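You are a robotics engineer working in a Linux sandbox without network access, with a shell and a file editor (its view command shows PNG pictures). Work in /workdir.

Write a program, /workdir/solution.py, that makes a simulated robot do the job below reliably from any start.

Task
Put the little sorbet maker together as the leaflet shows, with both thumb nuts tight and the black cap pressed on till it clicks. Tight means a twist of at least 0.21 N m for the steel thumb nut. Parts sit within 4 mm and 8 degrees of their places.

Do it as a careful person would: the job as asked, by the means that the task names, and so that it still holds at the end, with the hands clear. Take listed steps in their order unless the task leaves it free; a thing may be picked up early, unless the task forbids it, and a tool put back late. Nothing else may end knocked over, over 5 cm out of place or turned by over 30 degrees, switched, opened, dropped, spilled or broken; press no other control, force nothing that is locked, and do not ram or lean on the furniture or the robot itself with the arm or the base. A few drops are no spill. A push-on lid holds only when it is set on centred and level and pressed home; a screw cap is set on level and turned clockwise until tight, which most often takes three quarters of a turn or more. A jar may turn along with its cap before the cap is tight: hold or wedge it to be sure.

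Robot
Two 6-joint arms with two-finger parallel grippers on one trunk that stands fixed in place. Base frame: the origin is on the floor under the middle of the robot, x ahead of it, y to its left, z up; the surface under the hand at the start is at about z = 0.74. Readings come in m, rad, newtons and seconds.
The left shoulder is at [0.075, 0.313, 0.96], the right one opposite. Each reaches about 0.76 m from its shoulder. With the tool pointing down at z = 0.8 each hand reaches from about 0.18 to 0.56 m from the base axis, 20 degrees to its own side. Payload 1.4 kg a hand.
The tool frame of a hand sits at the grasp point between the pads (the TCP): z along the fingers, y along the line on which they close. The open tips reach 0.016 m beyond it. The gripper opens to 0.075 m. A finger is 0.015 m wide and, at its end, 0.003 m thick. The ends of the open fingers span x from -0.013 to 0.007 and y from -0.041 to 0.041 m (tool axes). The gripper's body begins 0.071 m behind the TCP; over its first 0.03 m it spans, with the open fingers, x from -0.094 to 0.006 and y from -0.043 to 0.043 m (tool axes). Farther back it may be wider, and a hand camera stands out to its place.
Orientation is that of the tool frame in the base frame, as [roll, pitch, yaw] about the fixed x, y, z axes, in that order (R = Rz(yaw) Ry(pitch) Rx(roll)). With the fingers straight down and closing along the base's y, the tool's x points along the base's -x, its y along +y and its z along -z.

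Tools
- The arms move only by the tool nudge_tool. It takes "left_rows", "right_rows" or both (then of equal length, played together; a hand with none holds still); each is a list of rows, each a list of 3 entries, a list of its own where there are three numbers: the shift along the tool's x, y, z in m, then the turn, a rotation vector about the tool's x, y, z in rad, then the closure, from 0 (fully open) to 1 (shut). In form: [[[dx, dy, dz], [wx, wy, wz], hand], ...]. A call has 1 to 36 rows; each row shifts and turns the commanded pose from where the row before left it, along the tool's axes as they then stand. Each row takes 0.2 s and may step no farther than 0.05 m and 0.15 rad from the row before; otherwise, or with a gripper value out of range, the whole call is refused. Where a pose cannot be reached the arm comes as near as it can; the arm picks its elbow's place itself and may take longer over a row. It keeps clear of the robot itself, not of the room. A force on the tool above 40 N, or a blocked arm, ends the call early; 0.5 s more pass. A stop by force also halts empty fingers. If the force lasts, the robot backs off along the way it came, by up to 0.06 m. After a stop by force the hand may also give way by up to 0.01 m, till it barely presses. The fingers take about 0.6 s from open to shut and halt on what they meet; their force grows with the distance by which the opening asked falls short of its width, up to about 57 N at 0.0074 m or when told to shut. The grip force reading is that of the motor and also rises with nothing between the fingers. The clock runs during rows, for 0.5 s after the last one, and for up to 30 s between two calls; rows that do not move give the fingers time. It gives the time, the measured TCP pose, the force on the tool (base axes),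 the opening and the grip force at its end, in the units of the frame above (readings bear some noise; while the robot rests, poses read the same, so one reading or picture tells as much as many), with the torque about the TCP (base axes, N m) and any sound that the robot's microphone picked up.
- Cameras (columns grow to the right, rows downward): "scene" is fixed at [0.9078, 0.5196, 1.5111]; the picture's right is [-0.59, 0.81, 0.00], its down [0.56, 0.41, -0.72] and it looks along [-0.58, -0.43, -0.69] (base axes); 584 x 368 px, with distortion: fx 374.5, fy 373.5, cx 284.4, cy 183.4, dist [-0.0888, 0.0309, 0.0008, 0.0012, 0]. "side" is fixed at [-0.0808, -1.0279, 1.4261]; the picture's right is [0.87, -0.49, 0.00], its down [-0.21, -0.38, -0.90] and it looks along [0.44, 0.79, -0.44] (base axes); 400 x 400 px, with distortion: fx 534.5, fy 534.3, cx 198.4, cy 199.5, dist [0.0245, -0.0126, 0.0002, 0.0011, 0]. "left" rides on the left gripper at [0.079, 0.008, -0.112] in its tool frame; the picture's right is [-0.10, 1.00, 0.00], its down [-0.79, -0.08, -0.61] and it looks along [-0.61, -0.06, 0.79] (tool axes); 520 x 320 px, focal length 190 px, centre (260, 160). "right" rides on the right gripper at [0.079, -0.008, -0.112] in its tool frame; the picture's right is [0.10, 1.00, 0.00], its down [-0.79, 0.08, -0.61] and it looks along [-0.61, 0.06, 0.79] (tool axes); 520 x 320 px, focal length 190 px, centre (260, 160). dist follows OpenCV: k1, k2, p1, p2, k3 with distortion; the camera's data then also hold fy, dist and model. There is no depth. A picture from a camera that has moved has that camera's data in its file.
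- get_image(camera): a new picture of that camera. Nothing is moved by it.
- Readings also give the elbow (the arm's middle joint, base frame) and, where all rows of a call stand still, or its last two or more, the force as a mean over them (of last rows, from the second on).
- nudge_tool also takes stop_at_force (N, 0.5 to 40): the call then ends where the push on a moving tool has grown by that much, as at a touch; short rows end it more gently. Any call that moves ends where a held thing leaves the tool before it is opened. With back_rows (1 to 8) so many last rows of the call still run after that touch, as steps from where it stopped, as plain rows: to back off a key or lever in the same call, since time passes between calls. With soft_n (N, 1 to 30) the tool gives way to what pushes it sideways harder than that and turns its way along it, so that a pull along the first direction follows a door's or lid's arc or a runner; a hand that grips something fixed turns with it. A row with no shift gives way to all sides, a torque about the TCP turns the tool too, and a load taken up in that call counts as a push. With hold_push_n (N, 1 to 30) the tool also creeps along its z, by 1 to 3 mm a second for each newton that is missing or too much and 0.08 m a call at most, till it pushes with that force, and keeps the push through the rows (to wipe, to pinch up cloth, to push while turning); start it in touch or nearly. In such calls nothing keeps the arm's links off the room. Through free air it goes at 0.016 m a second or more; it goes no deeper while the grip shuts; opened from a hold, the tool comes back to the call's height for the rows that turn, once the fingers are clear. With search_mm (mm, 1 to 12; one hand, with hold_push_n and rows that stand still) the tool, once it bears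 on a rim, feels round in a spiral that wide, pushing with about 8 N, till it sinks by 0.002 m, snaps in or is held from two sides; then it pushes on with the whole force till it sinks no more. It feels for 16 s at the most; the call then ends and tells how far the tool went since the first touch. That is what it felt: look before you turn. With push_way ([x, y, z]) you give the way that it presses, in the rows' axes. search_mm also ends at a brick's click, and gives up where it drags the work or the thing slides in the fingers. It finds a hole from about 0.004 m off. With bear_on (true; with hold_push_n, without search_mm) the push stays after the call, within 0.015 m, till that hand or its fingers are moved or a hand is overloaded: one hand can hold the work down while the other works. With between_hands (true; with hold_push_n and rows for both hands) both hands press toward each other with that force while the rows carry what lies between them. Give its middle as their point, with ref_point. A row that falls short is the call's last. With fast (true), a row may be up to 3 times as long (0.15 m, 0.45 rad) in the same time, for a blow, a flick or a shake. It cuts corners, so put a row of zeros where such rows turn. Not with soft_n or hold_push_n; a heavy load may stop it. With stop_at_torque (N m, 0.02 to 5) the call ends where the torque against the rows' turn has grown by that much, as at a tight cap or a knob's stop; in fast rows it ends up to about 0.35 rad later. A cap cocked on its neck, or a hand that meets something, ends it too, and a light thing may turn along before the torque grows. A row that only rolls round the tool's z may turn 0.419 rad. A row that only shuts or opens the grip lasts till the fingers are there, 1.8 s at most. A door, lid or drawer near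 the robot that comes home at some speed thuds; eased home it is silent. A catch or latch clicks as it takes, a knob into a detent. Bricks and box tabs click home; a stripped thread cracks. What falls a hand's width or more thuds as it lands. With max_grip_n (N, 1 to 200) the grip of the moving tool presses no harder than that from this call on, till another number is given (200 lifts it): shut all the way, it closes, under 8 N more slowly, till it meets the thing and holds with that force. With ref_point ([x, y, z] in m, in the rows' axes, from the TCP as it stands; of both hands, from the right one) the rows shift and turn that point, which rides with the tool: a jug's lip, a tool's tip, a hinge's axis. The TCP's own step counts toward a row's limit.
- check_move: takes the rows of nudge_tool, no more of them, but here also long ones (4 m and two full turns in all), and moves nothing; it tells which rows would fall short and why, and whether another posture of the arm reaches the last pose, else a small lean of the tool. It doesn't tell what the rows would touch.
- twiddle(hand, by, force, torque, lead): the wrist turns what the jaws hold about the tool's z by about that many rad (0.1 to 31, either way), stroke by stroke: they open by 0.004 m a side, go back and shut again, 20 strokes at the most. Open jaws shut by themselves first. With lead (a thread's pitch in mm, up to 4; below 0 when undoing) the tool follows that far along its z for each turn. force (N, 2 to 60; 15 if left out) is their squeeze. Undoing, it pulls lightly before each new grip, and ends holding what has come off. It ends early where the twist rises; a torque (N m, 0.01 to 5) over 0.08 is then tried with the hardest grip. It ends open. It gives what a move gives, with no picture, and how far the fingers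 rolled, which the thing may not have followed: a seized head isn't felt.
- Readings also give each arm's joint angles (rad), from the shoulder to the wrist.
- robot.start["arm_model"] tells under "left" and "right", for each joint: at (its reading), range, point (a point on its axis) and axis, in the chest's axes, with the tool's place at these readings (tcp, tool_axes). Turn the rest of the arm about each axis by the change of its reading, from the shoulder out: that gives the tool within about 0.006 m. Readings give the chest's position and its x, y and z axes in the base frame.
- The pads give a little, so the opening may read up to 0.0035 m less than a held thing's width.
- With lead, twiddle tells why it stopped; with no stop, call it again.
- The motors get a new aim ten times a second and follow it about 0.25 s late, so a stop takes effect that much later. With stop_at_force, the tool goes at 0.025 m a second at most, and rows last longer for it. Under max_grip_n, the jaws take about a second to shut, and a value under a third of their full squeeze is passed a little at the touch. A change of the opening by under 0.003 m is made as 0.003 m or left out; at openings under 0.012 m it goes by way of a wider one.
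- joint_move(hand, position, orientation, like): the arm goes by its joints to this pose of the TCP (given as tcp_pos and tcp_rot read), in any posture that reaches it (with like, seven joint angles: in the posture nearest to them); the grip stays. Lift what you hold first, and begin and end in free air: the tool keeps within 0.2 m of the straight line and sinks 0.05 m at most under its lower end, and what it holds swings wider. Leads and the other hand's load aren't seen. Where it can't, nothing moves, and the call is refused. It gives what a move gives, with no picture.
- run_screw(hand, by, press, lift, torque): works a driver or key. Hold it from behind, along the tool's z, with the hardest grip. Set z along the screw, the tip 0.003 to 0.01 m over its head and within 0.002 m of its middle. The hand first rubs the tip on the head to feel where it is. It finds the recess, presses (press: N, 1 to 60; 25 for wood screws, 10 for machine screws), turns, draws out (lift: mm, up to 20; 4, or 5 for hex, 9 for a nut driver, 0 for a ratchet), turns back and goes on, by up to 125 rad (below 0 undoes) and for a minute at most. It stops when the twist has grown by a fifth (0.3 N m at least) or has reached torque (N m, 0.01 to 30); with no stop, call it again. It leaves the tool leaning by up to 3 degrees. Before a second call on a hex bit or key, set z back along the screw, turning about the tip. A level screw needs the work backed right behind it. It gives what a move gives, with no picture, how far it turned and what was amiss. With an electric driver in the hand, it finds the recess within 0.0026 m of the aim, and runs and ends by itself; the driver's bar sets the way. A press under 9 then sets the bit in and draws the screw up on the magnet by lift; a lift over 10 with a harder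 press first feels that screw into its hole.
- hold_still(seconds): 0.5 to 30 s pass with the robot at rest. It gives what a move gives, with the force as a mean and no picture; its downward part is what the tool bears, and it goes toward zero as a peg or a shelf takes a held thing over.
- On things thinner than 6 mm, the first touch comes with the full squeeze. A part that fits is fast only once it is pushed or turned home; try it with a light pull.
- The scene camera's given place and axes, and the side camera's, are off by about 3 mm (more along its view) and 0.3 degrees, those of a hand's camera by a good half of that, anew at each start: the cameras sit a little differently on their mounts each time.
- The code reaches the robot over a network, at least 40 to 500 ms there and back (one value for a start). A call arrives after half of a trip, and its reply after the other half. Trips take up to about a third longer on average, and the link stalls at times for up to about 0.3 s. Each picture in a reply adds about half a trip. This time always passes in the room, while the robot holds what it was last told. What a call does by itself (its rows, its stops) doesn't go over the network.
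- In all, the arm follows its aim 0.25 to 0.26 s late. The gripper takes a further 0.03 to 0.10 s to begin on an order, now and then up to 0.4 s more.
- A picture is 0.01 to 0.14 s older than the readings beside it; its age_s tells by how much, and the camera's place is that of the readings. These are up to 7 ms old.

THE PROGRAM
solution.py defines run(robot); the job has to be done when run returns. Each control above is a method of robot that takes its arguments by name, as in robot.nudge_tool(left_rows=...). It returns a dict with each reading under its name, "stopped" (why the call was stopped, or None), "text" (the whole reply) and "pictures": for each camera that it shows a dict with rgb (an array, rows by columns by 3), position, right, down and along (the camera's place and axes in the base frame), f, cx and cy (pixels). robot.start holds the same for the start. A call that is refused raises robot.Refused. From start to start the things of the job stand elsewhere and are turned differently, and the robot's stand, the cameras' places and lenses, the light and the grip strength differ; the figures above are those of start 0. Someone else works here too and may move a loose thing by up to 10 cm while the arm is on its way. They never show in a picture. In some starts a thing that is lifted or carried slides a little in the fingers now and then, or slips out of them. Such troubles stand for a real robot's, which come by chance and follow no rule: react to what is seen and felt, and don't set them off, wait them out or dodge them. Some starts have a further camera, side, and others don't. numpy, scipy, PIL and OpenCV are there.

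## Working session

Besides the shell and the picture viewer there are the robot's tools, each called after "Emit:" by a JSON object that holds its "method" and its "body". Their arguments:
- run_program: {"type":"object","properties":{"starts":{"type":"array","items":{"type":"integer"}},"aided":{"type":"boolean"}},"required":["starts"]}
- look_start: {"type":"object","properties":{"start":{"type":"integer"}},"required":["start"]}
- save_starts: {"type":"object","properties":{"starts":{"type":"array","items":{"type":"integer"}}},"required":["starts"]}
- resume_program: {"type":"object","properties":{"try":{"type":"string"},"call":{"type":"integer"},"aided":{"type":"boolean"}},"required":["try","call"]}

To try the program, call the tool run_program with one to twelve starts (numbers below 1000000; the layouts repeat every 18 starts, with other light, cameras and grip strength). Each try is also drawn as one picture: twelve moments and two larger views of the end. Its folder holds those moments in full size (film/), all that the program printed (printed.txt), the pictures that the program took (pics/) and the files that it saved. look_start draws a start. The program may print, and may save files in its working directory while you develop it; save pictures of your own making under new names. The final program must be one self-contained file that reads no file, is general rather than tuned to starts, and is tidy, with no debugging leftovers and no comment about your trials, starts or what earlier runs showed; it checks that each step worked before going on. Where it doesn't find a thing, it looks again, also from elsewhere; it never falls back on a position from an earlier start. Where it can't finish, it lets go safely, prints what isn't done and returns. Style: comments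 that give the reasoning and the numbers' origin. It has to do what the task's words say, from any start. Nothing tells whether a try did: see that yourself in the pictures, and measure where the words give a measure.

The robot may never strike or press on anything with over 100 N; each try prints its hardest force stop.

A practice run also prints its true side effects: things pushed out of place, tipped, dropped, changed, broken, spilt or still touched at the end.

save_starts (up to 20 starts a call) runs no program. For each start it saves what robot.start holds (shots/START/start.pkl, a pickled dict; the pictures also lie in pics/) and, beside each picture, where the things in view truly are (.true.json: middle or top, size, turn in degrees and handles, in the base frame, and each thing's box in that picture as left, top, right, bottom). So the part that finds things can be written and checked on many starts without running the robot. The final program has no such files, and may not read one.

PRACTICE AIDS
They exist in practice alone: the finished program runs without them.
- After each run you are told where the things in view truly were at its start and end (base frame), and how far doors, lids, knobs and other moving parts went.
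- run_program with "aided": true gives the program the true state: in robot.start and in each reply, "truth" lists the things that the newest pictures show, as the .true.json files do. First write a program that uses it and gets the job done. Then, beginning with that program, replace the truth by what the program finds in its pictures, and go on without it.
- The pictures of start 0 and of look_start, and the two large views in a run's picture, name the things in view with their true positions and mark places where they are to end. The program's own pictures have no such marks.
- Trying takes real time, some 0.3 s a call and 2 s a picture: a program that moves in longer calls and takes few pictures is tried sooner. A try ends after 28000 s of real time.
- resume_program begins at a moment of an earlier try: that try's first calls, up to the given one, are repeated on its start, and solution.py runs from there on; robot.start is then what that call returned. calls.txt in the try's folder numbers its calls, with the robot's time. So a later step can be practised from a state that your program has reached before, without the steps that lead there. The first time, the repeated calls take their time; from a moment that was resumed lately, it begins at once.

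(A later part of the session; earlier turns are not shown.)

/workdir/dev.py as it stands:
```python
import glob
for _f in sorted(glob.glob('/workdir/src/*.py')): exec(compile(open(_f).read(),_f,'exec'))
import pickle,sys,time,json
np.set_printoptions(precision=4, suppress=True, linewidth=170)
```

```bash
cd /workdir; cat L; cat tmp/r2.py; cat devlib.py; cat rec.py; cat mock.py
```

```text
#!/bin/bash
# L run from-pattern [count] : compact log
awk -v pat="$2" '$0~pat{p=1} p' runs/$1/log.txt | sed -e 's/; the commanded pose is now the measured one//' -e 's/^\[[0-9]*\]//' -e 's/\.0\([],]\)/\1/g' -e 's/, / /g' -e "s/\['stopped.*//" | grep -v -e "^ *sighted" -e "^ *measured" -e reconsider -e " T " | cut -c1-${W:-150} | head -${3:-100}
import sys; sys.path.insert(0,'/workdir')
from devlib import *
# r2.py run:shot[:radius mm] ... -> tmp/a.png (plain | overlay) centred on the first body
ims=[]
for a in sys.argv[1:]:
    p=a.split(':'); run,k=p[0],int(p[1]); run=run if '_' in run else glob.glob(f'runs/*_start{run}')[-1][5:] if 0 else run
    views,bodies,others,cams=shots_of(run,[k])[k]
    for i,v in enumerate(views):
        if cams: v.camera=cams[i]
        b=bodies[0]; r=(float(p[2])*MM if len(p)>2 else max(norm(b.shape.high-b.shape.low)*.7,.03)); u,d=v.project(apply(b.pose,b.shape.middle)); kk=min(r/d*v.f,160)
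        S=300; M=np.array([[-2*kk/S,0,u[0]+kk],[0,-2*kk/S,u[1]+kk]]); im=cv2.warpAffine(v.rgb[...,::-1],M,(S,S),flags=cv2.INTER_CUBIC|cv2.WARP_INVERSE_MAP); o=im.copy()
        for bb,c in zip(bodies,[(255,0,255)]+[(255,255,0),(0,255,255),(0,0,255)]*5):
            for q in visible_edges(v,bb,[x for x in (*bodies,*others) if x is not bb])[1]:
                cv2.circle(o,tuple(np.round((u+kk-q)*S/(2*kk)*4).astype(int)),4,c,-1,cv2.LINE_AA,2)
        cv2.putText(im,'%s %d %.2f'%(run[-2:],k,b.score),(3,14),0,.45,(0,255,255)); ims+=[im,o]
montage(ims,6)
from dev import *
import types,os
def arms_of(st):
    rb=types.SimpleNamespace(start=st); return {h:Arm(rb,h) for h in('left','right')}
def load9(path):
    st,log=pickle.load(open(path,'rb')); A=arms_of(st); V=[]
    for l in log:
        a=A[l['h']]
        if 'cmd' in l:
            a.read(l['r']); a.play=np.sign(l['cmd'][0]-np.array(l['r'][l['h']+'_joint angles'])[[0,1,3,4,5,6]])*([-1,1,1,1,1,-1] if l['h']=='left' else [1,1,1,1,-1,1])
        else: a.play=l['play']; a.opening=l['opening']
        v=View(a,l['pic']); v.tag=l.get('tag',''); v.l=l; V.append(v)
    return st,A,V
def calibrated(path,redo=False):
    st,A,V=load9(path); c=path.replace('log.pkl','cal.pkl')
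    if redo or not os.path.exists(c):
        t=time.time();n=calibrate(list(A.values()),V,[find_features(v) for v in V]); print(path,time.time()-t,n)
        pickle.dump(([a.errors for a in A.values()],[v.rest for v in V]),open(c,'wb'))
    e,r=pickle.load(open(c,'rb'))
    for a,x in zip(A.values(),e): a.errors=x
    for v,x in zip(V,r): v.rest=x; v.place(x)
    return st,A,V
def truth(st):
    tr={}
    for t in st['truth']: tr.setdefault(t['name'],[]).append(t)
    return tr
def overlay(view,bodies,scale=4,box=None,others=(),draw=True,pad=10,size=None):
    im=view.rgb[...,::-1]; P=[visible_edges(view,b,[o for o in (*bodies,*others) if o is not b])[1] for b in bodies]
    if box is None:
        a=np.vstack(P) if sum(map(len,P)) else np.array([[0,0],[519,319]]); lo=np.maximum(a.min(0)-pad,0).astype(int); hi=np.minimum(a.max(0)+pad,[520,320]).astype(int)
    else: lo,hi=np.array(box[:2]),np.array(box[2:])
    if size: scale=size/max(hi-lo)
    im=cv2.resize(im[lo[1]:hi[1],lo[0]:hi[0]],None,fx=scale,fy=scale,interpolation=cv2.INTER_CUBIC)
    if draw:
        for p,c in zip(P,[(255,0,255),(255,255,0),(0,255,255),(0,0,255)]*5):
            for u in (p-lo+0.5)*scale-0.5: cv2.circle(im,tuple(np.round(u*4).astype(int)),3,c,-1,cv2.LINE_AA,2)
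    return cv2.rotate(im,cv2.ROTATE_180)
def montage(ims,cols,path='tmp/a.png'):
    H=max(i.shape[0] for i in ims);W=max(i.shape[1] for i in ims)
    ims=[cv2.copyMakeBorder(i,0,H-i.shape[0],0,W-i.shape[1],0) for i in ims]
    while len(ims)%cols: ims.append(np.zeros_like(ims[0]))
    cv2.imwrite(path,np.vstack([np.hstack(ims[i:i+cols]) for i in range(0,len(ims),cols)]))
def crop(view,c,r,size=400):
    u,d=view.project(np.array(c)); k=r/d*view.f
    M=np.array([[-2*k/size,0,u[0]+k],[0,-2*k/size,u[1]+k]])
    return cv2.warpAffine(view.rgb[...,::-1],M,(size,size),flags=cv2.INTER_CUBIC|cv2.WARP_INVERSE_MAP)
def dimfit(views,maker,params,pose,free=None,reaches=(4,3,2,2,1.5,1.5,1,1,0.8,0.8,0.8),spread=None,others=(),sig=3.0,verbose=True):
    """fit pose + dimensions; maker(**params)->Shape"""
    params=dict(params); free=list(params) if free is None else free; p0=dict(params); n=len(free)
    spread=np.r_[[0.01]*3,[0.01,0.01,0.1]] if spread is None else np.array(spread)
    stiff=np.r_[spread,[sig]*n,np.tile(VIEW_SPREAD,len(views))]**-2.0
    rests=np.zeros((len(views),6)); pose0=pose
    for reach in reaches:
        S=maker(**params); H=np.diag(stiff); g=stiff*np.r_[difference(pose,pose0),[params[k]-p0[k] for k in free],rests.ravel()]
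        Sd=[]
        for k in free:
            for d in (1e-3,-1e-3):
                s=maker(**{**params,k:params[k]+d})
                if len(s.points)==len(S.points): break
            Sd.append((s,d))
        fo=to=0
        for k,v in enumerate(views):
            v.place(v.rest+rests[k]); b=Body(S,pose)
            pts,px,nr,w=visible_edges(v,b,others)
            if len(pts)==0: continue
            eye=apply(inv(pose),v.camera[:3,3]); allp=S.edges_from(eye)[0]
            from scipy.spatial import cKDTree
            idx=cKDTree(apply(pose,allp)).query(pts)[1]
            off,s=edge_offsets(v,px,nr,reach); fo+=w@(s*np.exp(-.5*(off/.7)**2)); to+=w.sum()
            w=w*s/(1+(off/reach)**2)**2/(0.5*reach)**2
            bp=(nr[:,None]@v.by_point(pts))[:,0]
            J=np.zeros((len(pts),len(stiff))); J[:,:3]=bp; J[:,3:6]=np.cross(pts-pose[:3,3],bp)
            for j,(sd,d) in enumerate(Sd):
                q=sd.edges_from(eye)[0]
                if len(q)==len(allp): J[:,6+j]=(((q-allp)[idx]/d@pose[:3,:3].T)*bp).sum(1)
            J[:,6+n+6*k:6+n+6*k+6]=np.c_[-bp,-np.cross(pts-v.camera[:3,3],bp)]
            H+=J.T*w@J; g-=J.T@(w*off)
        C=np.linalg.inv(H); st=-C@g; pose=moved(pose,st[:6])
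        for j,k in enumerate(free): params[k]+=st[6+j]
        rests+=st[6+n:].reshape(-1,6)
    for k,v in enumerate(views): v.place(v.rest+rests[k])
    sd=np.sqrt(np.diag(C))
    if verbose: print('pos',pose[:3,3],'yaw %.1f tilt %.1f score %.2f'%(heading(pose)/DEG,tilt(pose)/DEG,fo/to),' '.join('%s=%.2f(%.2f)'%(k,params[k],sd[6+j]) for j,k in enumerate(free)))
    return Body(maker(**params),pose),params
def ortho(V,z,x0,x1,y0,y1,step=0.001,n=None):
    X,Y=np.meshgrid(np.arange(x1,x0,-step),np.arange(y1,y0,-step),indexing='ij'); P=np.dstack([X,Y,0*X+z]); S=[]
    for v in V:
        px,d=v.project(P); ok=(sample(v.clear,px)>.99)&(d>0.05)&(d<0.55)
        if ok.mean()>0.05: S.append(np.where(ok[...,None],sample(v.rgb,px).astype(np.float32),np.nan))
    import warnings; warnings.simplefilter('ignore')
    return np.nan_to_num(np.nanmedian(S,0)).astype(np.uint8)[...,::-1].copy()
def layout(s):
    out={}
    for f in glob.glob(f'/workdir/shots/{s}/pics/*.true.json'):
        j=json.load(open(f)); j=j if isinstance(j,list) else j.get('things',j)
        for t in j:
            l=out.setdefault(t['name'],[])
            if not any(np.allclose(t['centre'],u['centre']) for u in l): l.append(t)
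    return out
NAMES={'little sorbet pail':PAIL,'little cream can':CAN,'little dasher':DASHER,'can lid':LID,'iron bridge':BRIDGE,'little crank':CRANK,'steel thumb nut':NUT,'shaft cap':CAP}
def middle(S): return (S.points.min(0)+S.points.max(0))/2 if S is not CAP else np.array([0,0,.01])
def sub(path,*pairs):
    s=open(path).read()
    for a,b in pairs:
        assert s.count(a)==1,(path,s.count(a),a); s=s.replace(a,b)
    open(path,'w').write(s)
def survey_of(run,stage='cal'):
    """Scene + calibrated survey views of a recorded run"""
    st,log=pickle.load(open(f'/workdir/runs/{run}/log.pkl','rb')); meta=pickle.load(open(f'/workdir/runs/{run}/views.pkl','rb'))
    S=Scene(types.SimpleNamespace(start=st)); A={a.side:a for a in S.arms}; V=[]; tr={}
    pics=[(r,log[i-1][2]) for i,(n,k,r) in enumerate(log) if n=='get_image']
    for (side,play,op),(r,before) in zip(meta,pics):
        a=A[side]; a.read(before); a.play,a.opening=play,op; V.append(View(a,r['pictures'][side]))
        for t in r.get('truth',[]):
            l=tr.setdefault(t['name'],[])
            if not any(np.allclose(t['centre'],u['centre'],atol=.003) for u in l): l.append(t)
    c=f'/workdir/runs/{run}/{stage}.pkl'
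    if stage=='cal' and not os.path.exists(c):
        S.tracks=calibrate(S.arms,V[:24]); save_stage(run,stage,S,V)
    e,r,S.tracks,things=pickle.load(open(c,'rb'))
    for a in S.arms: a.skew=np.mean([v.skew for v in V if v.arm is a],0)
    for v in V: v.q=v.arm.angles(v.reading)
    for a,x in zip(S.arms,e): a.errors=x.copy(); a.q=a.goal=PARK*MIRROR[a.side]; a.aim=forward(a.side,a.q)
    for v,x in zip(V,r): v.rest=x; v.place(x)
    S.things=[]; S.hazards=[]
    for n,P,sc in things: b=Body(SHAPES[n],P); b.score=sc; S.things.append(b)
    return S,V,tr
SHAPES={s.name:s for s in [BENCH,*NAMES.values()]}
def save_stage(run,stage,S,V):
    pickle.dump(([a.errors for a in S.arms],[v.rest for v in V],S.tracks,[(b.shape.name,b.pose,b.score) for b in S.things if b.shape.name!='unseen']),open(f'/workdir/runs/{run}/{stage}.pkl','wb'))
RUNS={int(p.split('start')[1]):os.path.basename(p) for p in glob.glob('/workdir/runs/01[123]_start*')}
RUNS=dict(sorted(RUNS.items()))
def tname(S): return [k for k in NAMES if NAMES[k] is S][0]
def miss(b,tr):
    d=[apply(b.pose,middle(b.shape))-t['centre'] for t in tr.get(tname(b.shape),[])]
    return min(d,key=norm) if d else np.ones(3)
def pmap(f,xs):
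    import multiprocessing as mp
    cv2.setNumThreads(1)
    with mp.Pool(2) as p: return p.map(f,list(xs),1)
def _dev_unpickle(path,robot=None):
    SH={s.name:s for s in (BENCH,PAIL,CAN,DASHER,LID,BRIDGE,NUT,CRANK,CAP,UNSEEN.shape)}
    class U(pickle.Unpickler):
        def persistent_load(s,p): return robot if p[0]=='robot' else SH[p[1]] if p[0]=='shape' else STEPS[p[1]] if p[0]=='step' else globals()[p[1]]
    return U(open(path,'rb')).load()
def revive(v):
    v.clear=np.uint8(v.clear>0)*np.uint8(255)
    smooth = cv2.GaussianBlur(v.rgb.astype(np.float32), (0, 0), 0.6)
    v.colour = cv2.cvtColor(smooth, cv2.COLOR_RGB2YCrCb) * np.float32([1, 1.5, 1.5])
    r, g, b = np.moveaxis(smooth, 2, 0)
    v.tints = np.uint8(255*np.clip(np.dstack([14 * (g - r) / (r + g + 20) - 0.7, 8 * (r - 2.2 * g) / (r + g + b + 20) - 0.25, 2.5 - smooth.max(2) / 35]), 0, 1))
    v.field = cv2.GaussianBlur(edge_field(v.colour, v.faint) * (v.clear>0)[..., None], (0, 0), 0.8)
def _stream(path,cls=pickle.Unpickler):
    f=open(path,'rb')
    while True:
        try: yield cls(f).load()
        except EOFError: return
class _U(pickle.Unpickler):
    def persistent_load(s,p): return None if p[0]=='robot' else {**SHAPES,'unseen':UNSEEN.shape}[p[1]] if p[0]=='shape' else globals()[p[1]]
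def shots_of(run,which=None):
    out={}
    for k,s in enumerate(_stream(f'/workdir/runs/{run}/shots.pks',_U)):
        if which is None or (which(s) if callable(which) else k in which):
            for v in s[0]:
                v.rgb=cv2.imdecode(v.rgb,1); v.clear=np.pad(v.free_mask(3)[2:-2,2:-2],2); revive(v)
                for b in v.blockers: b.shape.middle,b.shape.size=(b.shape.low+b.shape.high)/2,norm(b.shape.high-b.shape.low)
            out[k]=s
    return out
def log_of(run):
    L=list(_stream(f'/workdir/runs/{run}/log.pks')); return L[0],L[1:]
def state_of(run,tag,st=None):
    return _dev_unpickle(f'/workdir/runs/{run}/state_{tag}.pkl')
def views_of(J,log,lo,hi):
    """rebuild the Views of calls lo..hi (1-based) with the calibration of the checkpoint J"""
    A={a.side:a for a in J.arms}; V=[]; before=None
    for i,(n,k,r) in enumerate(log[:hi],1):
        if n!='get_image': before=r if isinstance(r,dict) else before
        elif i>=lo and k['camera'] in A:
            for a in A.values(): a.read({**before,'text':'','stopped':None})
            a=A[k['camera']]; a.play=np.zeros(6); v=View(a,r['pictures'][a.side]); v.blockers=[arm_as_body(J.other(a))]; v.call=i; v.truth=r.get('truth'); V.append(v)
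    return V


import pickle as _pk, time as _tm, traceback as _tb, os as _os, builtins as _bi
_LOG=[]; _SHOTS=[]
def print(*a,**k):
    if not _LOG: _LOG.append(open('log.txt','w',buffering=1))
    _bi.print(*a,**k,file=_LOG[0])
_PARTS={'little sorbet pail':'pail','little cream can':'can','little dasher':'dasher','can lid':'lid','iron bridge':'bridge','little crank':'crank','steel thumb nut':'nut','shaft cap':'cap'}
class Recorder:
    def __init__(s, robot): s._r=robot; s.start=robot.start; s.Refused=robot.Refused; s.n=0; s.known=set(); s.f=open('log.pks','wb'); _pk.dump(robot.start,s.f)
    def __getattr__(s, name):
        def call(**kw):
            try: r=getattr(s._r,name)(**kw)
            except s.Refused as e: print('REFUSED',name,e); raise
            s.n+=1; _pk.dump((name,kw,r),s.f); s.f.flush()
            if name=='get_image':
                for t in r.get('truth',[]):
                    key=(t['name'],tuple(t['centre']),t['yaw'],t['tilt'])
                    if t['name'] in _PARTS and key not in s.known:
                        s.known.add(key); print('      T',s.n,_PARTS[t['name']],t['centre'],t['yaw'],t['tilt'],t['foot_top_z'])
            return r
        return call
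_SH={s.name:s for s in (BENCH,PAIL,CAN,DASHER,LID,BRIDGE,NUT,CRANK,CAP,UNSEEN.shape)}
_CL={c.__name__:c for c in (Arm,Body,View,Move,Shape,Job,Fitting,Strokes)}
class _P(_pk.Pickler):
    def persistent_id(s,o):
        if isinstance(o,Recorder): return ('robot',)
        if isinstance(o,Shape) and _SH.get(o.name) is o: return ('shape',o.name)
        if isinstance(o,Step): return ('step',STEPS.index(o))
        if isinstance(o,type) and _CL.get(o.__name__) is o: return ('class',o.__name__)
def _load(path,robot=None):
    class U(_pk.Unpickler):
        def persistent_load(s,p): return robot if p[0]=='robot' else _SH[p[1]] if p[0]=='shape' else STEPS[p[1]] if p[0]=='step' else _CL[p[1]]
    return U(open(path,'rb')).load()
def _light(v):
    v=copy.copy(v); v.field=v.tints=v.colour=None; return v
def record(views,bodies,others,cameras=None):
    if not _SHOTS: _SHOTS.append(open('shots.pks','wb')); _SHOTS.append(0)
    views=[_light(v) for v in views[-4:]]
    for v in views:
        v.arm=copy.copy(v.arm); v.arm.reply=v.arm.held=None; v.rgb=cv2.imencode('.png',v.rgb)[1]; v.clear=cv2.imencode('.png',v.clear)[1]
    _P(_SHOTS[0]).dump((views,bodies,others,cameras)); _SHOTS[0].flush(); _SHOTS[1]+=1
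    _LOG[0].write('[%d]'%(_SHOTS[1]-1))
def checkpoint(job,tag,*more):
    job.calls=job.robot.n; job.more=more; keep=job.last_view; job.last_view={a:_light(v) for a,v in keep.items()}
    _P(open(f'state_{tag}.pkl','wb')).dump(job); job.last_view=keep
    print('== checkpoint',tag,'call',job.robot.n,'t',max(a.reply['t'] for a in job.arms),'real %.0f'%(_tm.time()-_T0))
def restore(robot,path):
    job=_load(path,robot); robot.n=job.calls
    return job
def final(job):
    import resource
    for c in ('scene','side'):
        try: job.robot.get_image(camera=c)
        except Exception: pass
    s='== end t %s calls %d real %.0f cpu %.0f rss %d'%(max(a.reply['t'] for a in job.arms),job.robot.n,_tm.time()-_T0,_tm.process_time(),resource.getrusage(resource.RUSAGE_SELF).ru_maxrss/1024)
    print(s); _bi.print(s)
    for l in open('log.txt'):
        if 'Trouble' in l or 'Stopped' in l or 'Error' in l: _bi.print(l.strip()[:150])
_T0=_tm.time()
"""Kinematic stand-in for the robot, to run the job's logic offline: python3 mock.py layout..."""
import os; os.environ['OMP_NUM_THREADS']=os.environ['OPENBLAS_NUM_THREADS']='1'
import sys; sys.path.insert(0,'/workdir')
import devlib, dev, traceback
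from devlib import *
G=dev.__dict__
class Fake:
    Refused=ValueError
    def __init__(s,J):
        s.J=J; s.cmd={a.side:forward(a.side,a.q) for a in J.arms}; s.open={h:.075 for h in s.cmd}; s.t=0; s.calls=s.rows=s.pics=0; s.turn=0; s.start=None; s.width=.02; s.pushes=0; s.stack=[]; s.hold=None
    def reply(s,stopped=None,heard=None):
        r=dict(stopped=stopped,text='',t=round(s.t,1),heard=heard)
        for a in s.J.arms:
            h=a.side; q=inverse(h,s.cmd[h]); assert joint_room(q)>-0.02,('out of reach',h,q,s.stack)
            fr=a.true_frames(q,0.); q=q-a.bias-FRICTION_LAG*a.way+(a.load[3]*GRAVITY)@jacobian(fr,apply(fr[6],a.load[:3]))[:3]/STIFFNESS
            q=a.goal
            if a.held and ('lower' in s.stack and 'on_pin' not in s.stack or 'set_down' in s.stack and 'travel' not in s.stack): q=a.solve(shift(0,0,.003)@a.target,a.play)
            if 'on_pin' in s.stack and a.held: q=a.q+.3*(a.goal-a.q)
            T=forward(h,q)
            r.update({h+'_tcp_pos':T[:3,3],h+'_tcp_rot':Rotation.from_matrix(T[:3,:3]).as_euler('xyz'),h+'_opening':s.open[h],h+'_ft_force':[0,0,0],h+'_ft_torque':[0,0,.1+max(0,s.turn-6.1*2*np.pi)/DEG*.033],h+'_grasp_force':0,h+'_joint angles':[0]*7})
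        return r
    def nudge_tool(s,left_rows=None,right_rows=None,stop_at_torque=None,**kw):
        h='left' if left_rows else 'right'; rows=left_rows or right_rows; assert 1<=len(rows)<=36; s.calls+=1; s.t+=.6
        s.stack=[f.name for f in traceback.extract_stack()]; s.pushes=s.pushes+1 if s.stack[-5:-3].count('press') or (s.stack[-5]=='press') else 0
        for d,w,c in rows:
            assert norm(np.array(d))<=.05 and norm(np.array(w))<=.15 and 0<=c<=1; s.rows+=1; s.t+=.2
            old=s.cmd[h]; s.cmd[h]=old@moved(np.eye(4),np.r_[d,w]); s.open[h]=max(.075*(1-c),s.width)
            if 'turn' in s.stack:
                s.turn-=difference(s.cmd[h],old)[5]
                if stop_at_torque and s.turn>6.1*2*np.pi: return s.reply('stopped: torque')
        return s.reply(heard='snap' if s.pushes==6 else None)
    def joint_move(s,hand,position,orientation,like):
        s.calls+=1; s.t+=.9; s.stack=[]; s.pushes=0; s.cmd[hand]=make_pose(position,Rotation.from_euler('xyz',orientation).as_matrix()); return s.reply()
def make(s):
    S,V,tr=survey_of(RUNS[s],'lev'); J=Job.__new__(Job); J.__dict__.update(S.__dict__); R=J.robot=Fake(J); J.assembled=[J.part(PAIL)]; J.seated={}; out=[]
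    for b in J.things: set_upright(b)
    for a in J.arms: a.robot=R; a.skew=np.zeros(6); J.last_view[a]=[v for v in V if v.arm is a][0]; a.read(R.reply())
    def look(arm):
        R.pics+=1; J.last_view[arm].play=arm.play.copy(); v=J.imagine(arm,arm.q); v.opening=arm.opening; v.clear=np.pad(v.free_mask(3)[2:-2,2:-2],2); v.blockers=[arm_as_body(J.other(arm))]; J.last_view[arm]=v; return v
    J.look=look; G['search']=lambda views,shape,poses,shifts,others=():(poses[len(poses)//2],.5); G['reconsider']=lambda *a:None
    G['print']=(lambda *a:out.append(' '.join(map(str,a))))
    g=J.reach_for
    def reach_for(move): R.width=(.025 if move.body.shape is NUT else max(move.width-.001,.004)) if move.width else 0; R.turn=0; g(move)
    J.reach_for=reach_for
    bo=J.back_off; n=[0]
    def back_off():
        n[0]+=1; bo()
        if n[0]>3: raise RuntimeError('too many')
    J.back_off=back_off
    return J,R,out
def one(s):
    J,R,out=make(s); t0=time.process_time(); o=[]
    for step in STEPS:
        try: J.do(step); o.append(step.shape.name+' %.0f'%R.t)
        except DeadEnd as e:
            o.append('FAILED %s'%e)
            if step not in J.seated:
                b=[b for b in J.things if b.shape is step.shape and b not in J.assembled][0]; b.base=J.part(PAIL); b.expected=step.seats[0]; b.spread=[1e-3]*6; b.pose=b.base.pose@b.expected; J.assembled.append(b)
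        except Exception: o.append(traceback.format_exc()[-700:]); break
    else: J.finish()
    open(f'tmp/mock{s}.txt','w').write('\n'.join(out))
    return '%2d '%s+' | '.join(o)+' calls %d rows %d pics %d cpu %.0f'%(R.calls,R.rows,R.pics,time.process_time()-t0)+''.join('\n     '+l for l in out if l.startswith('Trouble'))[:600]
if __name__=='__main__': print('\n'.join(pmap(one,[int(x) for x in sys.argv[1:]] or RUNS)))
```

```bash
cd /workdir; awk '/checkpoint 4nut/{p=1} p' runs/022_start43/log.txt | sed -e 's/\.0\([],]\)/\1/g' -e 's/, / /g' | grep -v "trim" | cut -c1-190 | head -90
```

```text
== checkpoint 4nut call 298 t 757.6 real 1561
nut left 1.5 width 28.9 pitch 36 36 sweep 0 t 757.6
      T 300 pail [0.461 0.06 0.838] -93.0 0 [0.74 0.937]
      T 300 can [0.462 0.061 0.821] -31.0 0 [0.754 0.889]
      T 300 lid [0.462 0.061 0.895] -72.0 0 [0.882 0.909]
      T 300 bridge [0.461 0.06 0.917] -92.0 0 [0.911 0.923]
      T 300 nut [0.466 0.158 0.932] 65.0 0 [0.923 0.941]
  sighted nut [0.1 0.6 0 -0 0 2.3] 0.79 24
[61]  sighted nut [1.2 0.2 0.6 -0 0 -4.6] 0.79 39
[62]  sighted nut [-0.1 -0 0.4 -0 0 -0.7] 0.83 63
[63]   arrive [-0.6 -0.1 0.1 -1.4 -6.1 -0.6] [0.1 -7.3 9.4 -8.8 -1.2 1.5] [-0.1 -1.6 -0.1 -0.5 0.6 0.4]
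  at pick [2.7 -0.1 -0.2] [3.3 0.2 0.4 -1.5 -3.1 -1.5]
  closed [1.4 -2.4 1.4 1.7 3.3 -0.6] 0.0243 54.4
  lifted [-0.4 0.6 -1.3 -2.6 8.7 0.6] 0.0243 [-0.5 0.7 -2.9]
      T 310 nut [0.461 -0.041 0.981] -152.0 20 [0.968 0.995]
  sighted pail [-0.1 2.1 -0.3 0.6 -0.4 10.9] 0.81 313
[64]  observer options 60 [-0.37  0.62  0.03  1.34  0.97 -0.16] [-170.4 -322.9 63.5] 1.8
      T 314 nut [0.456 -0.039 0.96] -153.0 0 [0.951 0.969]
  sighted pail [0.1 -0.4 0 -0.4 -0.9 19.1] 0.81 229
[65]  reconsider [-0.1 0 0.3 -0.5 -0 0.3] 0.66 [1.7 1.1 -3.5 53.7 -104.5 0.1] 0.69 41
  measured nut [-0.2 0 0.1 -0.1 0 0.1] 0.64 33 [-99.3 1.4 216.6 -10.9 9 -2625.9] 
  measured pail [-0 -0.2 0.3 -0.2 -0.4 -16.1] 0.78 559 ([467 61.2 738.3] 0.4 [3.8 -0.5 -0.4 -0.9 -2.2 4.1]) 
  measured can [0.2 -0.3 0.3 -0.2 -0.3 -16.1] 0.48 21 [1.1 -0.7 14 0.1 -0 -551.2] 
  measured dasher [0 -0.2 0.3 -0.3 -0.3 -14.8] 0.45 69 [-0.1 0 18 0 0.1 1.7] 
  measured lid [-0.2 0.1 0.6 -0.1 -0.3 -16.1] 0.54 122 [1.6 -1.9 142.3 0.1 0 -2353.8] 
  measured bridge [-0.3 -0.3 0.3 -0.4 -0.3 -19.2] 0.69 210 [-0.2 0.3 172 0 0.2 -3.3] 
  measured nut [1.7 -0.2 0.5 -0.2 -0.3 -19.4] 0.49 98 [98.3 -0.1 184.1 -0 0.1 -2963.4] 
[66]   arrive [-0.3 -0.4 1.2 7.3 -3.3 0.5] [-2.5 7.5 -15 13.7 7 -3] [-0.2 -0.4 -1 0.3 1.9 0.6]
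      T 317 nut [0.457 -0.038 0.946] -152.0 1 [0.937 0.955]
  sighted pail [0.3 -0.1 -0.1 -1.3 -0.7 -8.9] 0.81 251
[67]  reconsider [-0.1 0.1 0.1 -0.8 0.2 -2.2] 0.67 [-1.7 -0.8 0.6 -52.5 102.3 -1.2] 0.65 37
  measured nut [-0.1 0.1 -0 -0.1 -0.1 -0.9] 0.66 32 [-97.9 -0.5 202.7 6.6 -5.5 -2611.6] 
  measured pail [0.1 -0.2 0.2 -0.2 -1 1.2] 0.76 574 ([467.2 61.1 738.4] 1.1 [2.3 0.7 -0.3 -1 -1.2 -0.4]) 
  measured can [0.2 -0.2 0.2 -0.1 -1 1.2] 0.53 21 [1.1 -0.7 14 0.1 -0 -551.2] 
  measured dasher [0.1 -0.2 0.2 -0.3 -0.9 1.8] 0.48 55 [-0.1 -0 18 0.1 0.1 1.1] 
  measured lid [-0.3 0.2 0.5 -0.1 -1.1 1.2] 0.56 125 [1.6 -1.9 142.3 0.1 -0 -2353.8] 
  measured bridge [-0.3 -0.1 0.2 -0.3 -1 6] 0.67 199 [-0.1 0.2 172 0 0.2 4.7] 
  measured nut [-0.3 -0.1 0.3 -0.2 -1 -2.8] 0.65 82 [98.3 0.1 184.1 0 0 -2964] 
  dip pail 197.0 [[-0.2 -0 -1.2]] [-6 11.4 -1.4]
  dip pail 197.0 [[0.8 1.2 -1.5]] [-5.3 8.8 -1.1]
  rubbed [-0.6 -0.9 -0.5 -1.2 -0.1 -0.6]
  sink pail 197.0 -1.4
  sink pail 197.0 -1.7
   arrive [-0.2 -0 -3.6 2.1 10.1 -0.5] [1.2 6.2 -1.3 1.5 -7.4 1.6] [0.1 -1.1 0.5 -0.3 -6.1 0.9]
      T 335 nut [0.457 -0.038 0.941] -153.0 0 [0.932 0.95]
  sighted pail [-0.3 0 -0.2 -1.6 -0.6 -13.8] 0.79 259
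[69]  reconsider [-0 -0 0.1 -0.1 0.2 -2.4] 0.76 [-1.7 -0.9 0.6 -51.2 102.6 -1.6] 0.7 37
  measured nut [0 -0.1 0 0.1 -0 -0] 0.75 31 [-98.3 -0.3 197.8 6.6 12.4 -2616.4] 
  measured pail [0.1 -0.2 0.2 -0.7 -1.2 10.7] 0.76 581 ([466.8 61.1 738.4] 1.3 [0.8 1.9 -0.8 0.1 -1 -2.3]) 
  measured can [0.2 -0.3 0.2 -0.6 -1 10.7] 0.53 22 [1 -0.7 14 0.1 -0 -551.2] 
  measured dasher [0.2 -0.1 0.2 -0.8 -1 11.8] 0.43 56 [-0.1 -0.1 18 0.2 0.2 1.5] 
  measured lid [-0.4 0.4 0.5 -0.6 -1.2 10.7] 0.54 127 [1.7 -1.9 142.3 0 -0 -2353.8] 
  measured bridge [-0.3 -0 0.2 -0.8 -1.2 17.1] 0.69 196 [-0.1 0.2 172 -0 0.1 6.2] 
  measured nut [-1.3 0 0.3 -0.7 -1.2 5.6] 0.63 86 [98.2 0.1 184.1 0 -0.1 -2965.1] 
  dip pail 197.0 [[0.1 -0.4 -1.6]] [-7.2 10.7 -2.3]
  dip pail 197.0 [[-0.6 -1.4 -1.7]] [-3.5 7 0.5]
  rubbed [0.7 -0.2 -0.5 0.1 -3.9 -2.2]
  sink pail 197.0 -1.0
  sink pail 197.0 -1.4
  lifted [-0.6 0.7 2 2.8 -4.7 -6.1] 0.0243 [-6.3 11.7 -4.9]
  observer options 60 [ 0.1   0.63 -0.78  1.4   0.89 -1.15] [25.3 -247.2 130.5] 1.8
      T 354 bridge [0.461 0.059 0.917] -92.0 0 [0.911 0.923]
      T 354 nut [0.455 -0.039 0.963] -153.0 1 [0.953 0.972]
  sighted pail [0.6 0.7 -0.7 -0.7 -0.5 8.4] 0.82 222
[71]  reconsider [0.1 0.1 -0.2 -0.5 0.1 -0.4] 0.68 [0.3 0.2 -4 -0.4 -0.1 0.1] 0.73 38
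  measured nut [0.1 0.2 -0.3 -0.1 -0.2 0.8] 0.68 34 [-98.8 1.9 218.7 5.4 -6 -2632.1] 
  measured pail [0 -0.3 0.4 -0.8 -0.8 -1.7] 0.77 473 ([467.3 61.6 738.1] 1.1 [0.9 1 -2.1 2.1 0.1 3.1]) 
  measured can [0.2 -0.4 0.4 -0.8 -0.7 -1.7] 0.68 31 [1.1 -0.7 14 0.1 -0 -551.2] 
  measured dasher [-0 -0.2 0.4 -1 -0.8 -1] 0.45 62 [-0 0.1 18 -0.1 0.2 1.2] 
  measured lid [-0.6 -0.1 0.7 -0.8 -1 -1.7] 0.54 123 [1.4 -1.7 142.4 -0 -0.4 -2353.8] 
  measured bridge [-0.4 -0.2 0.3 -0.7 -0.9 -1] 0.69 220 [-0.2 0.4 172 -0.1 -0.1 0.5] 
  measured nut [0.1 -0.1 0.4 -0.8 -0.7 -4.2] 0.65 99 [98.3 0 184.1 0 0.1 -2962.5] 
[72]   arrive [0.9 1.1 0.8 4.9 -5.6 0.4] [1.2 -1.7 3.7 -2 7.4 1.7] [-0.1 -1.8 0.6 4.3 6.3 0.7]
      T 357 nut [0.459 -0.036 0.946] -152.0 1 [0.937 0.955]
  sighted pail [-0.4 -0.7 0 -0.6 -0.2 -15.9] 0.81 240
[73]  reconsider [0 -0.1 0.2 0.5 -0.4 -0.3] 0.68 [0.3 0.2 -4.4 11 -20.3 0] 0.67 35
  measured nut [-0.1 -0.2 0.4 0.2 0 -0.1] 0.65 34 [-95.8 -2.2 202.7 4.3 -9.7 -2610.9] 
  measured pail [0 -0.4 0.4 -0.7 -1.3 9] 0.76 466 ([466.8 60.7 738.5] 1.5 [-2.5 0.2 -1.5 1.7 -0.5 -4.1]) 
  measured can [0.2 -0.4 0.4 -0.6 -1.2 9] 0.67 31 [1.1 -0.7 14 0.2 0 -551.2] 
  measured dasher [-0.2 -0.3 0.4 -0.8 -1.5 8.6] 0.52 72 [-0.1 0.2 18 -0.2 0.1 0.1] 
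  measured lid [-0.5 -0 0.7 -0.6 -1.6 9] 0.54 119 [1.5 -1.9 142.3 -0 -0.3 -2353.8] 
  measured bridge [-0.4 -0.2 0.4 -0.7 -1.4 13.5] 0.65 225 [-0.1 0.3 172 -0.1 0 4.4] 
  measured nut [-1.2 -0.1 0.5 -0.6 -1.4 4.5] 0.62 108 [98.3 0.2 184.1 0 -0.1 -2964.5] 
  dip pail 197.0 [[0.8 0.7 0.5]] [-0.2 -0.4 1]
  rubbed [-0.5 -0.2 -1.1 -1.9 2 -3.5]
  sink pail 197.0 -2.1
  sink pail 197.0 -2.1
   arrive [-0.4 0.2 -4.8 3.8 8.8 -3.7] [0.7 1.8 12.6 -9.2 -5.6 5] [-0.2 -1.6 0.2 7.6 -7.9 0.5]
      T 374 dasher [0.461 0.06 0.856] 87.0 0 [0.758 0.954]
      T 374 bridge [0.46 0.059 0.917] -93.0 0 [0.911 0.923]
```

```bash
cd /workdir; awk '/checkpoint 4nut/{p=1} p' runs/022_start43/log.txt | sed -e 's/\.0\([],]\)/\1/g' -e 's/, / /g' | grep -v -e "trim" -e "measured [pcdlb]" -e "sighted pail" -e "T [0-9]* [pcdlb]" -e "98\.[0-9] -\?0[.0-9]* 184" | cut -c1-170 | sed -n 45,150p; grep -n "^nut\|T 4[0-9] nut\|T [0-9] nut\|T [0-9][0-9] nut" runs/022_start43/log.txt | head; python3 tmp/r2.py 022_start43:63:35 022_start43:66:35 022_start43:67:35 022_start43:69:35 022_start43:71:35 022_start43:73:35
```

```text
  sink pail 197.0 -2.1
  sink pail 197.0 -2.1
   arrive [-0.4 0.2 -4.8 3.8 8.8 -3.7] [0.7 1.8 12.6 -9.2 -5.6 5] [-0.2 -1.6 0.2 7.6 -7.9 0.5]
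      T 374 nut [0.466 0.157 0.932] 65.0 0 [0.923 0.941]
      T 374 nut [0.456 -0.038 0.94] -153.0 0 [0.931 0.949]
[75]  reconsider [-0.1 0 -0.3 0.2 0.2 -2.6] 0.7 [-0.3 -0.1 -3.9 -10.1 20.7 -1.2] 0.79 36
  measured nut [-0 0 -0.5 0 0.2 -0.8] 0.7 35 [-98 0 195.8 8.1 9.6 -2619.1] 
  dip pail 197.0 [[-0.6 -0.8 -2.1]] [0.3 -0.5 1.4]
  dip pail 197.0 [[-0.1 -0.3 -2.5]] [-1.6 3.3 1.9]
  rubbed [0.6 -0 -1.8 -4.8 3.2 -0.4]
  sink pail 197.0 -2.1
  sink pail 197.0 -2.1
  lifted [-2.4 0.8 1.7 3.5 0.3 -9.3] 0.0243 [-4.1 7.9 -4]
Trouble: the nut does not go in t 936.2
  set down [356.7 140 740] 165 0
      T 393 nut [0.347 0.138 0.749] 75.0 0 [0.74 0.758]
  sighted nut [-3.4 -0.5 1.2 -0 -0 2.1] 0.71 39
[77]nut left 1.7 width 28.9 pitch 36 36 sweep 0 t 966.0
  sighted nut [-0.4 -0.5 -0 -0 -0.1 -7.6] 0.74 24
[79]  sighted nut [1 0.3 1 0.1 0.1 5.3] 0.78 44
[80]  sighted nut [-0.1 -0 0.6 0 -0.1 0.7] 0.8 68
[81]   arrive [-1.6 -1 1.3 -1.8 8.1 2.4] [-2.7 -3.7 2.7 5.7 -3.2 -5.7] [0.1 -1.7 -2.9 8.2 -5.1 0.7]
  at pick [3.8 1.1 -0.3] [2.4 -1.3 1.1 -1.4 7.4 -0.4]
  closed [-1.6 2.6 0.5 6 -7.3 2.8] 0.0243 54.2
  lifted [-0.1 -1.1 1.1 -5.5 7.1 -0.6] 0.0243 [3 -0.9 -5]
      T 407 nut [0.46 -0.043 0.98] -152.0 20 [0.967 0.993]
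[82]  observer options 60 [ 0.03  0.58 -0.42  1.08  0.92 -1.39] [62.4 -282.3 68.4] 1.8
      T 411 nut [0.454 -0.038 0.961] -152.0 1 [0.952 0.971]
[83]  reconsider [-0.3 0.1 -0.1 -0.7 -0.2 -0.2] 0.63 [0.6 0.6 -4.3 20.9 -42.2 -0.1] 0.73 39
  measured nut [-0.3 0.1 -0.3 -0.1 -0 -0.1] 0.63 33 [-97.5 2.2 217.1 -0.4 6.3 -2622.3] 
[84]   arrive [-0.5 0.3 0.9 -3.8 12 -0] [2.2 1.3 -12.3 13.6 -12.2 1.7] [0.5 -0 -4.5 7.6 -3.9 1.4]
      T 414 nut [0.456 -0.038 0.947] -152.0 1 [0.937 0.956]
[85]  reconsider [-0.1 0 0.4 -0.4 -0.4 -2.2] 0.65 [-0.9 -0.3 2.8 -21 41.2 -2.1] 0.65 36
  measured nut [-0.1 -0 0.7 -0 -0.2 -0.7] 0.63 32 [-97.6 -0.2 203.1 -1.8 15.9 -2611.8] 
  dip pail 197.0 [[0.6 -0 4.9]] [-4 5.6 0.4]
  rubbed [-0 -0.3 -0.6 4.8 3.3 -0.2]
  sink pail 197.0 -1.4
  sink pail 197.0 -1.5
   arrive [0.4 0.7 -4.2 7.9 5.2 0.2] [1.3 7.2 3.2 -1.8 0 1.5] [0.3 -0.2 -3.3 3.5 0.4 1.2]
      T 426 nut [0.456 -0.038 0.941] -153.0 0 [0.932 0.95]
[87]  reconsider [-0.1 -0.1 0.1 0.2 -0.3 -3.2] 0.72 [0.7 0.4 -4.3 21.3 -41.6 -1.3] 0.76 35
  measured nut [-0 -0.2 -0.2 0.2 -0 -0.3] 0.71 32 [-98.1 0.3 196.6 13.7 4.3 -2621] 
  dip pail 197.0 [[0.3 -2.1 3.8]] [-5.9 9.9 -0.3]
  rubbed [0.5 0.4 -1.6 1 8.4 1.2]
  sink pail 197.0 -2.5
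  sink pail 197.0 -2.6
  lifted [-0.3 -1.4 2.1 -3.2 -0.5 -6.9] 0.0243 [-2.6 4.9 -3.3]
  observer options 60 [ 0.09  0.48 -0.18  0.56  1.   -0.89] [53.7 -227.9 55.7] 1.6
      T 444 nut [0.465 0.157 0.932] 65.0 0 [0.923 0.941]
      T 444 nut [0.456 -0.04 0.964] -154.0 1 [0.955 0.973]
[89]  reconsider [0 -0.1 1 -1.1 0.5 -1.2] 0.73 [-0.7 -0.4 -3.6 -21.9 43.1 -0] 0.74 47
  measured nut [0 -0.1 0.6 -0 0.2 0.5] 0.66 36 [-99.4 -0.7 220.3 -5.5 -3 -2628.3] 
[90]   arrive [0.7 -0.8 2 -7.5 1.5 4.1] [1.5 5.4 -19.8 11.3 -5.1 -3.9] [0.2 -0.9 -3.6 -1.1 0.3 1.1]
      T 447 nut [0.457 -0.039 0.947] -153.0 1 [0.938 0.956]
[91]  reconsider [-0 -0.1 0.3 0.2 -0.2 -0.8] 0.62 [0.9 0.2 2.1 33.6 -63.5 0.3] 0.65 29
  measured nut [0 -0.1 -1 0.3 0.1 0.1] 0.6 35 [-98.5 -1.5 202.1 -9.5 4.2 -2612.1] 
  dip pail 197.0 [[0.8 -0.1 3.9]] [-3.4 4.1 0.4]
  rubbed [-0.2 -0.7 -1.4 5.7 -2.2 -4.2]
  sink pail 197.0 -2.1
  sink pail 197.0 -2.5
   arrive [0.4 0.2 -3.1 5.8 5.4 1] [1.1 9.3 -5.7 4.3 -1.3 0.1] [0 -1.4 -2.1 -1.3 0.9 1.5]
      T 459 nut [0.455 -0.039 0.943] -153.0 0 [0.934 0.952]
[93]  reconsider [-0.1 0.2 0.1 -0.7 -0.3 -2.6] 0.65 [-0.2 0 2.9 -0.6 0.4 -1.7] 0.67 29
  measured nut [-0.1 0.2 0.4 -0.3 -0.3 -0.6] 0.64 34 [-98 0.4 198.4 8.9 2.6 -2619.4] 
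  dip pail 197.0 [[-0.3 -0.4 -0.8]] [0.1 -1.8 2.1]
  rubbed [0.6 0.4 -1.7 -0.1 1.8 -2.7]
  sink pail 197.0 -2.2
  sink pail 197.0 -2.0
  lifted [0.6 -1.5 4.3 -7.5 0.1 -8] 0.0243 [0.2 -0.4 -0.1]
Trouble: the nut does not go in t 1138.7
  set down [356.7 140 740] 165 0
      T 480 nut [0.465 0.157 0.932] 66.0 0 [0.923 0.941]
      T 480 nut [0.348 0.138 0.749] 75.0 0 [0.74 0.758]
  sighted nut [-2.2 -0.5 1.2 -0 -0 -0.1] 0.7 39
[95]nut left 1.7 width 28.9 pitch 36 36 sweep 0 t 1169.6
  sighted nut [-0.2 -0.6 -0 -0 -0.1 -0.9] 0.73 24
[97]  sighted nut [0.8 0.3 1.1 0 0 6.5] 0.77 44
[98]  sighted nut [-0.1 -0 0.7 0 -0.1 0.7] 0.79 69
[99]   arrive [0.1 0.4 0.2 -2 -5.1 1] [1.9 -2.6 4.4 -6.3 -1.3 1.3] [-0.5 -0.6 -3.2 -1.1 1.7 -0.1]
  at pick [3.1 0.1 0.3] [3.5 -0.6 0.8 -0.9 -0.4 2]
  closed [-0.4 3.5 0.7 -0.3 1.2 -0.3] 0.0245 54.6
  lifted [1.6 -0.1 -0.9 -0.3 3.9 2.7] 0.0245 [2.3 -0.2 -4.8]
      T 493 nut [0.459 -0.043 0.981] -153.0 21 [0.967 0.994]
[100]  observer options 60 [-0.26 -0.05  0.3   1.19  0.98 -1.59] [-128 -362.4 84.4] 1.9
      T 497 nut [0.456 -0.041 0.962] -153.0 1 [0.952 0.971]
[101]  reconsider [0.1 0 -0.2 0.1 0.3 -0.3] 0.68 [0.9 0.6 -3.1 21.2 -42.5 -0.1] 0.71 31
  measured nut [0.1 0 -0.3 0 0.1 -0.1] 0.67 31 [-99.6 -1 217.6 0.6 -1 -2623.6] 
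[102]   arrive [1.1 0.4 0.4 5.1 -11 2.7] [-0.6 2.2 0.9 -3.3 12.3 -2.9] [-0.4 1 -5.1 -0.2 1.9 -1.1]
      T 500 nut [0.457 -0.038 0.946] -153.0 1 [0.937 0.955]
[103]  reconsider [-0.1 0.1 0.1 -0.5 0 -1.8] 0.69 [-1.5 -0.6 1 -41.8 81.9 -2.3] 0.74 35
  measured nut [-0.1 0.1 0.4 -0.2 -0 -0.5] 0.69 29 [-97 -1.8 202.2 2.9 -16.9 -2611.5] 
  dip pail 197.0 [[0.9 0.7 4]] [-0.4 0.8 2.2]
  rubbed [0.1 -0.4 -0.9 4.7 1.2 -2.5]
  sink pail 197.0 -1.3
  sink pail 197.0 -1.9
   arrive [0.4 0.5 -2.6 6 -1.3 5.8] [-0 9.1 -4.2 3.3 4.9 -6.6] [-0.3 0.8 -5.2 0.8 1 -0.9]
[105]  reconsider [0.1 -0 -0.1 -0.1 0.4 -2.6] 0.75 [1.9 1 -1.2 55.1 -105.8 -3.5] 0.78 38
  measured nut [0.1 -0 -0.2 0.1 0 -0.2] 0.75 29 [-98.3 0 198.2 7.4 -4.3 -2617.2] 
  dip pail 197.0 [[-1 -1.1 -1.5]] [1.3 -3.1 1.1]
  dip pail 197.0 [[0.2 -0.8 -2.5]] [-2.9 6 -0.8]
  rubbed [0.7 -0.6 -0.7 -6.5 2.9 4.1]
  sink pail 197.0 -2.1
  sink pail 197.0 -2.1
  lifted [-0.7 -2.1 4.1 0.4 -7.5 -8.6] 0.0243 [-5.9 10.4 -4.4]
  observer options 60 [-0.16  0.38 -0.04  0.87  0.93 -0.31] [-91 -291.9 68.8] 1.8
      T 527 nut [0.465 0.156 0.932] 66.0 0 [0.923 0.941]
7:      T 6 nut [0.466, 0.337, 0.757] 135.0 0 [0.748, 0.766]
8:      T 6 nut [0.314, 0.408, 0.749] -43.0 0 [0.74, 0.758]
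18:nut [0.3198 0.4092 0.74  ] 47 0 0.7
19:nut [0.4726 0.3385 0.7473] 46 0 0.7
203:nut left 1.9 width 28.9 pitch 6 6 sweep 0 t 400.2
207:nut left 2.2 width 28.9 pitch 12 12 sweep 0 t 423.1
303:nut left 1.5 width 28.9 pitch 36 36 sweep 0 t 757.6
1106:nut right 7.8 width 28.9 pitch 30 False sweep 130 t 1948.9
1154:nut right 7.7 width 28.9 pitch 30 False sweep 130 t 2194.4
1169:nut right 7.7 width 28.9 pitch 30 False sweep 130 t 2308.2
```

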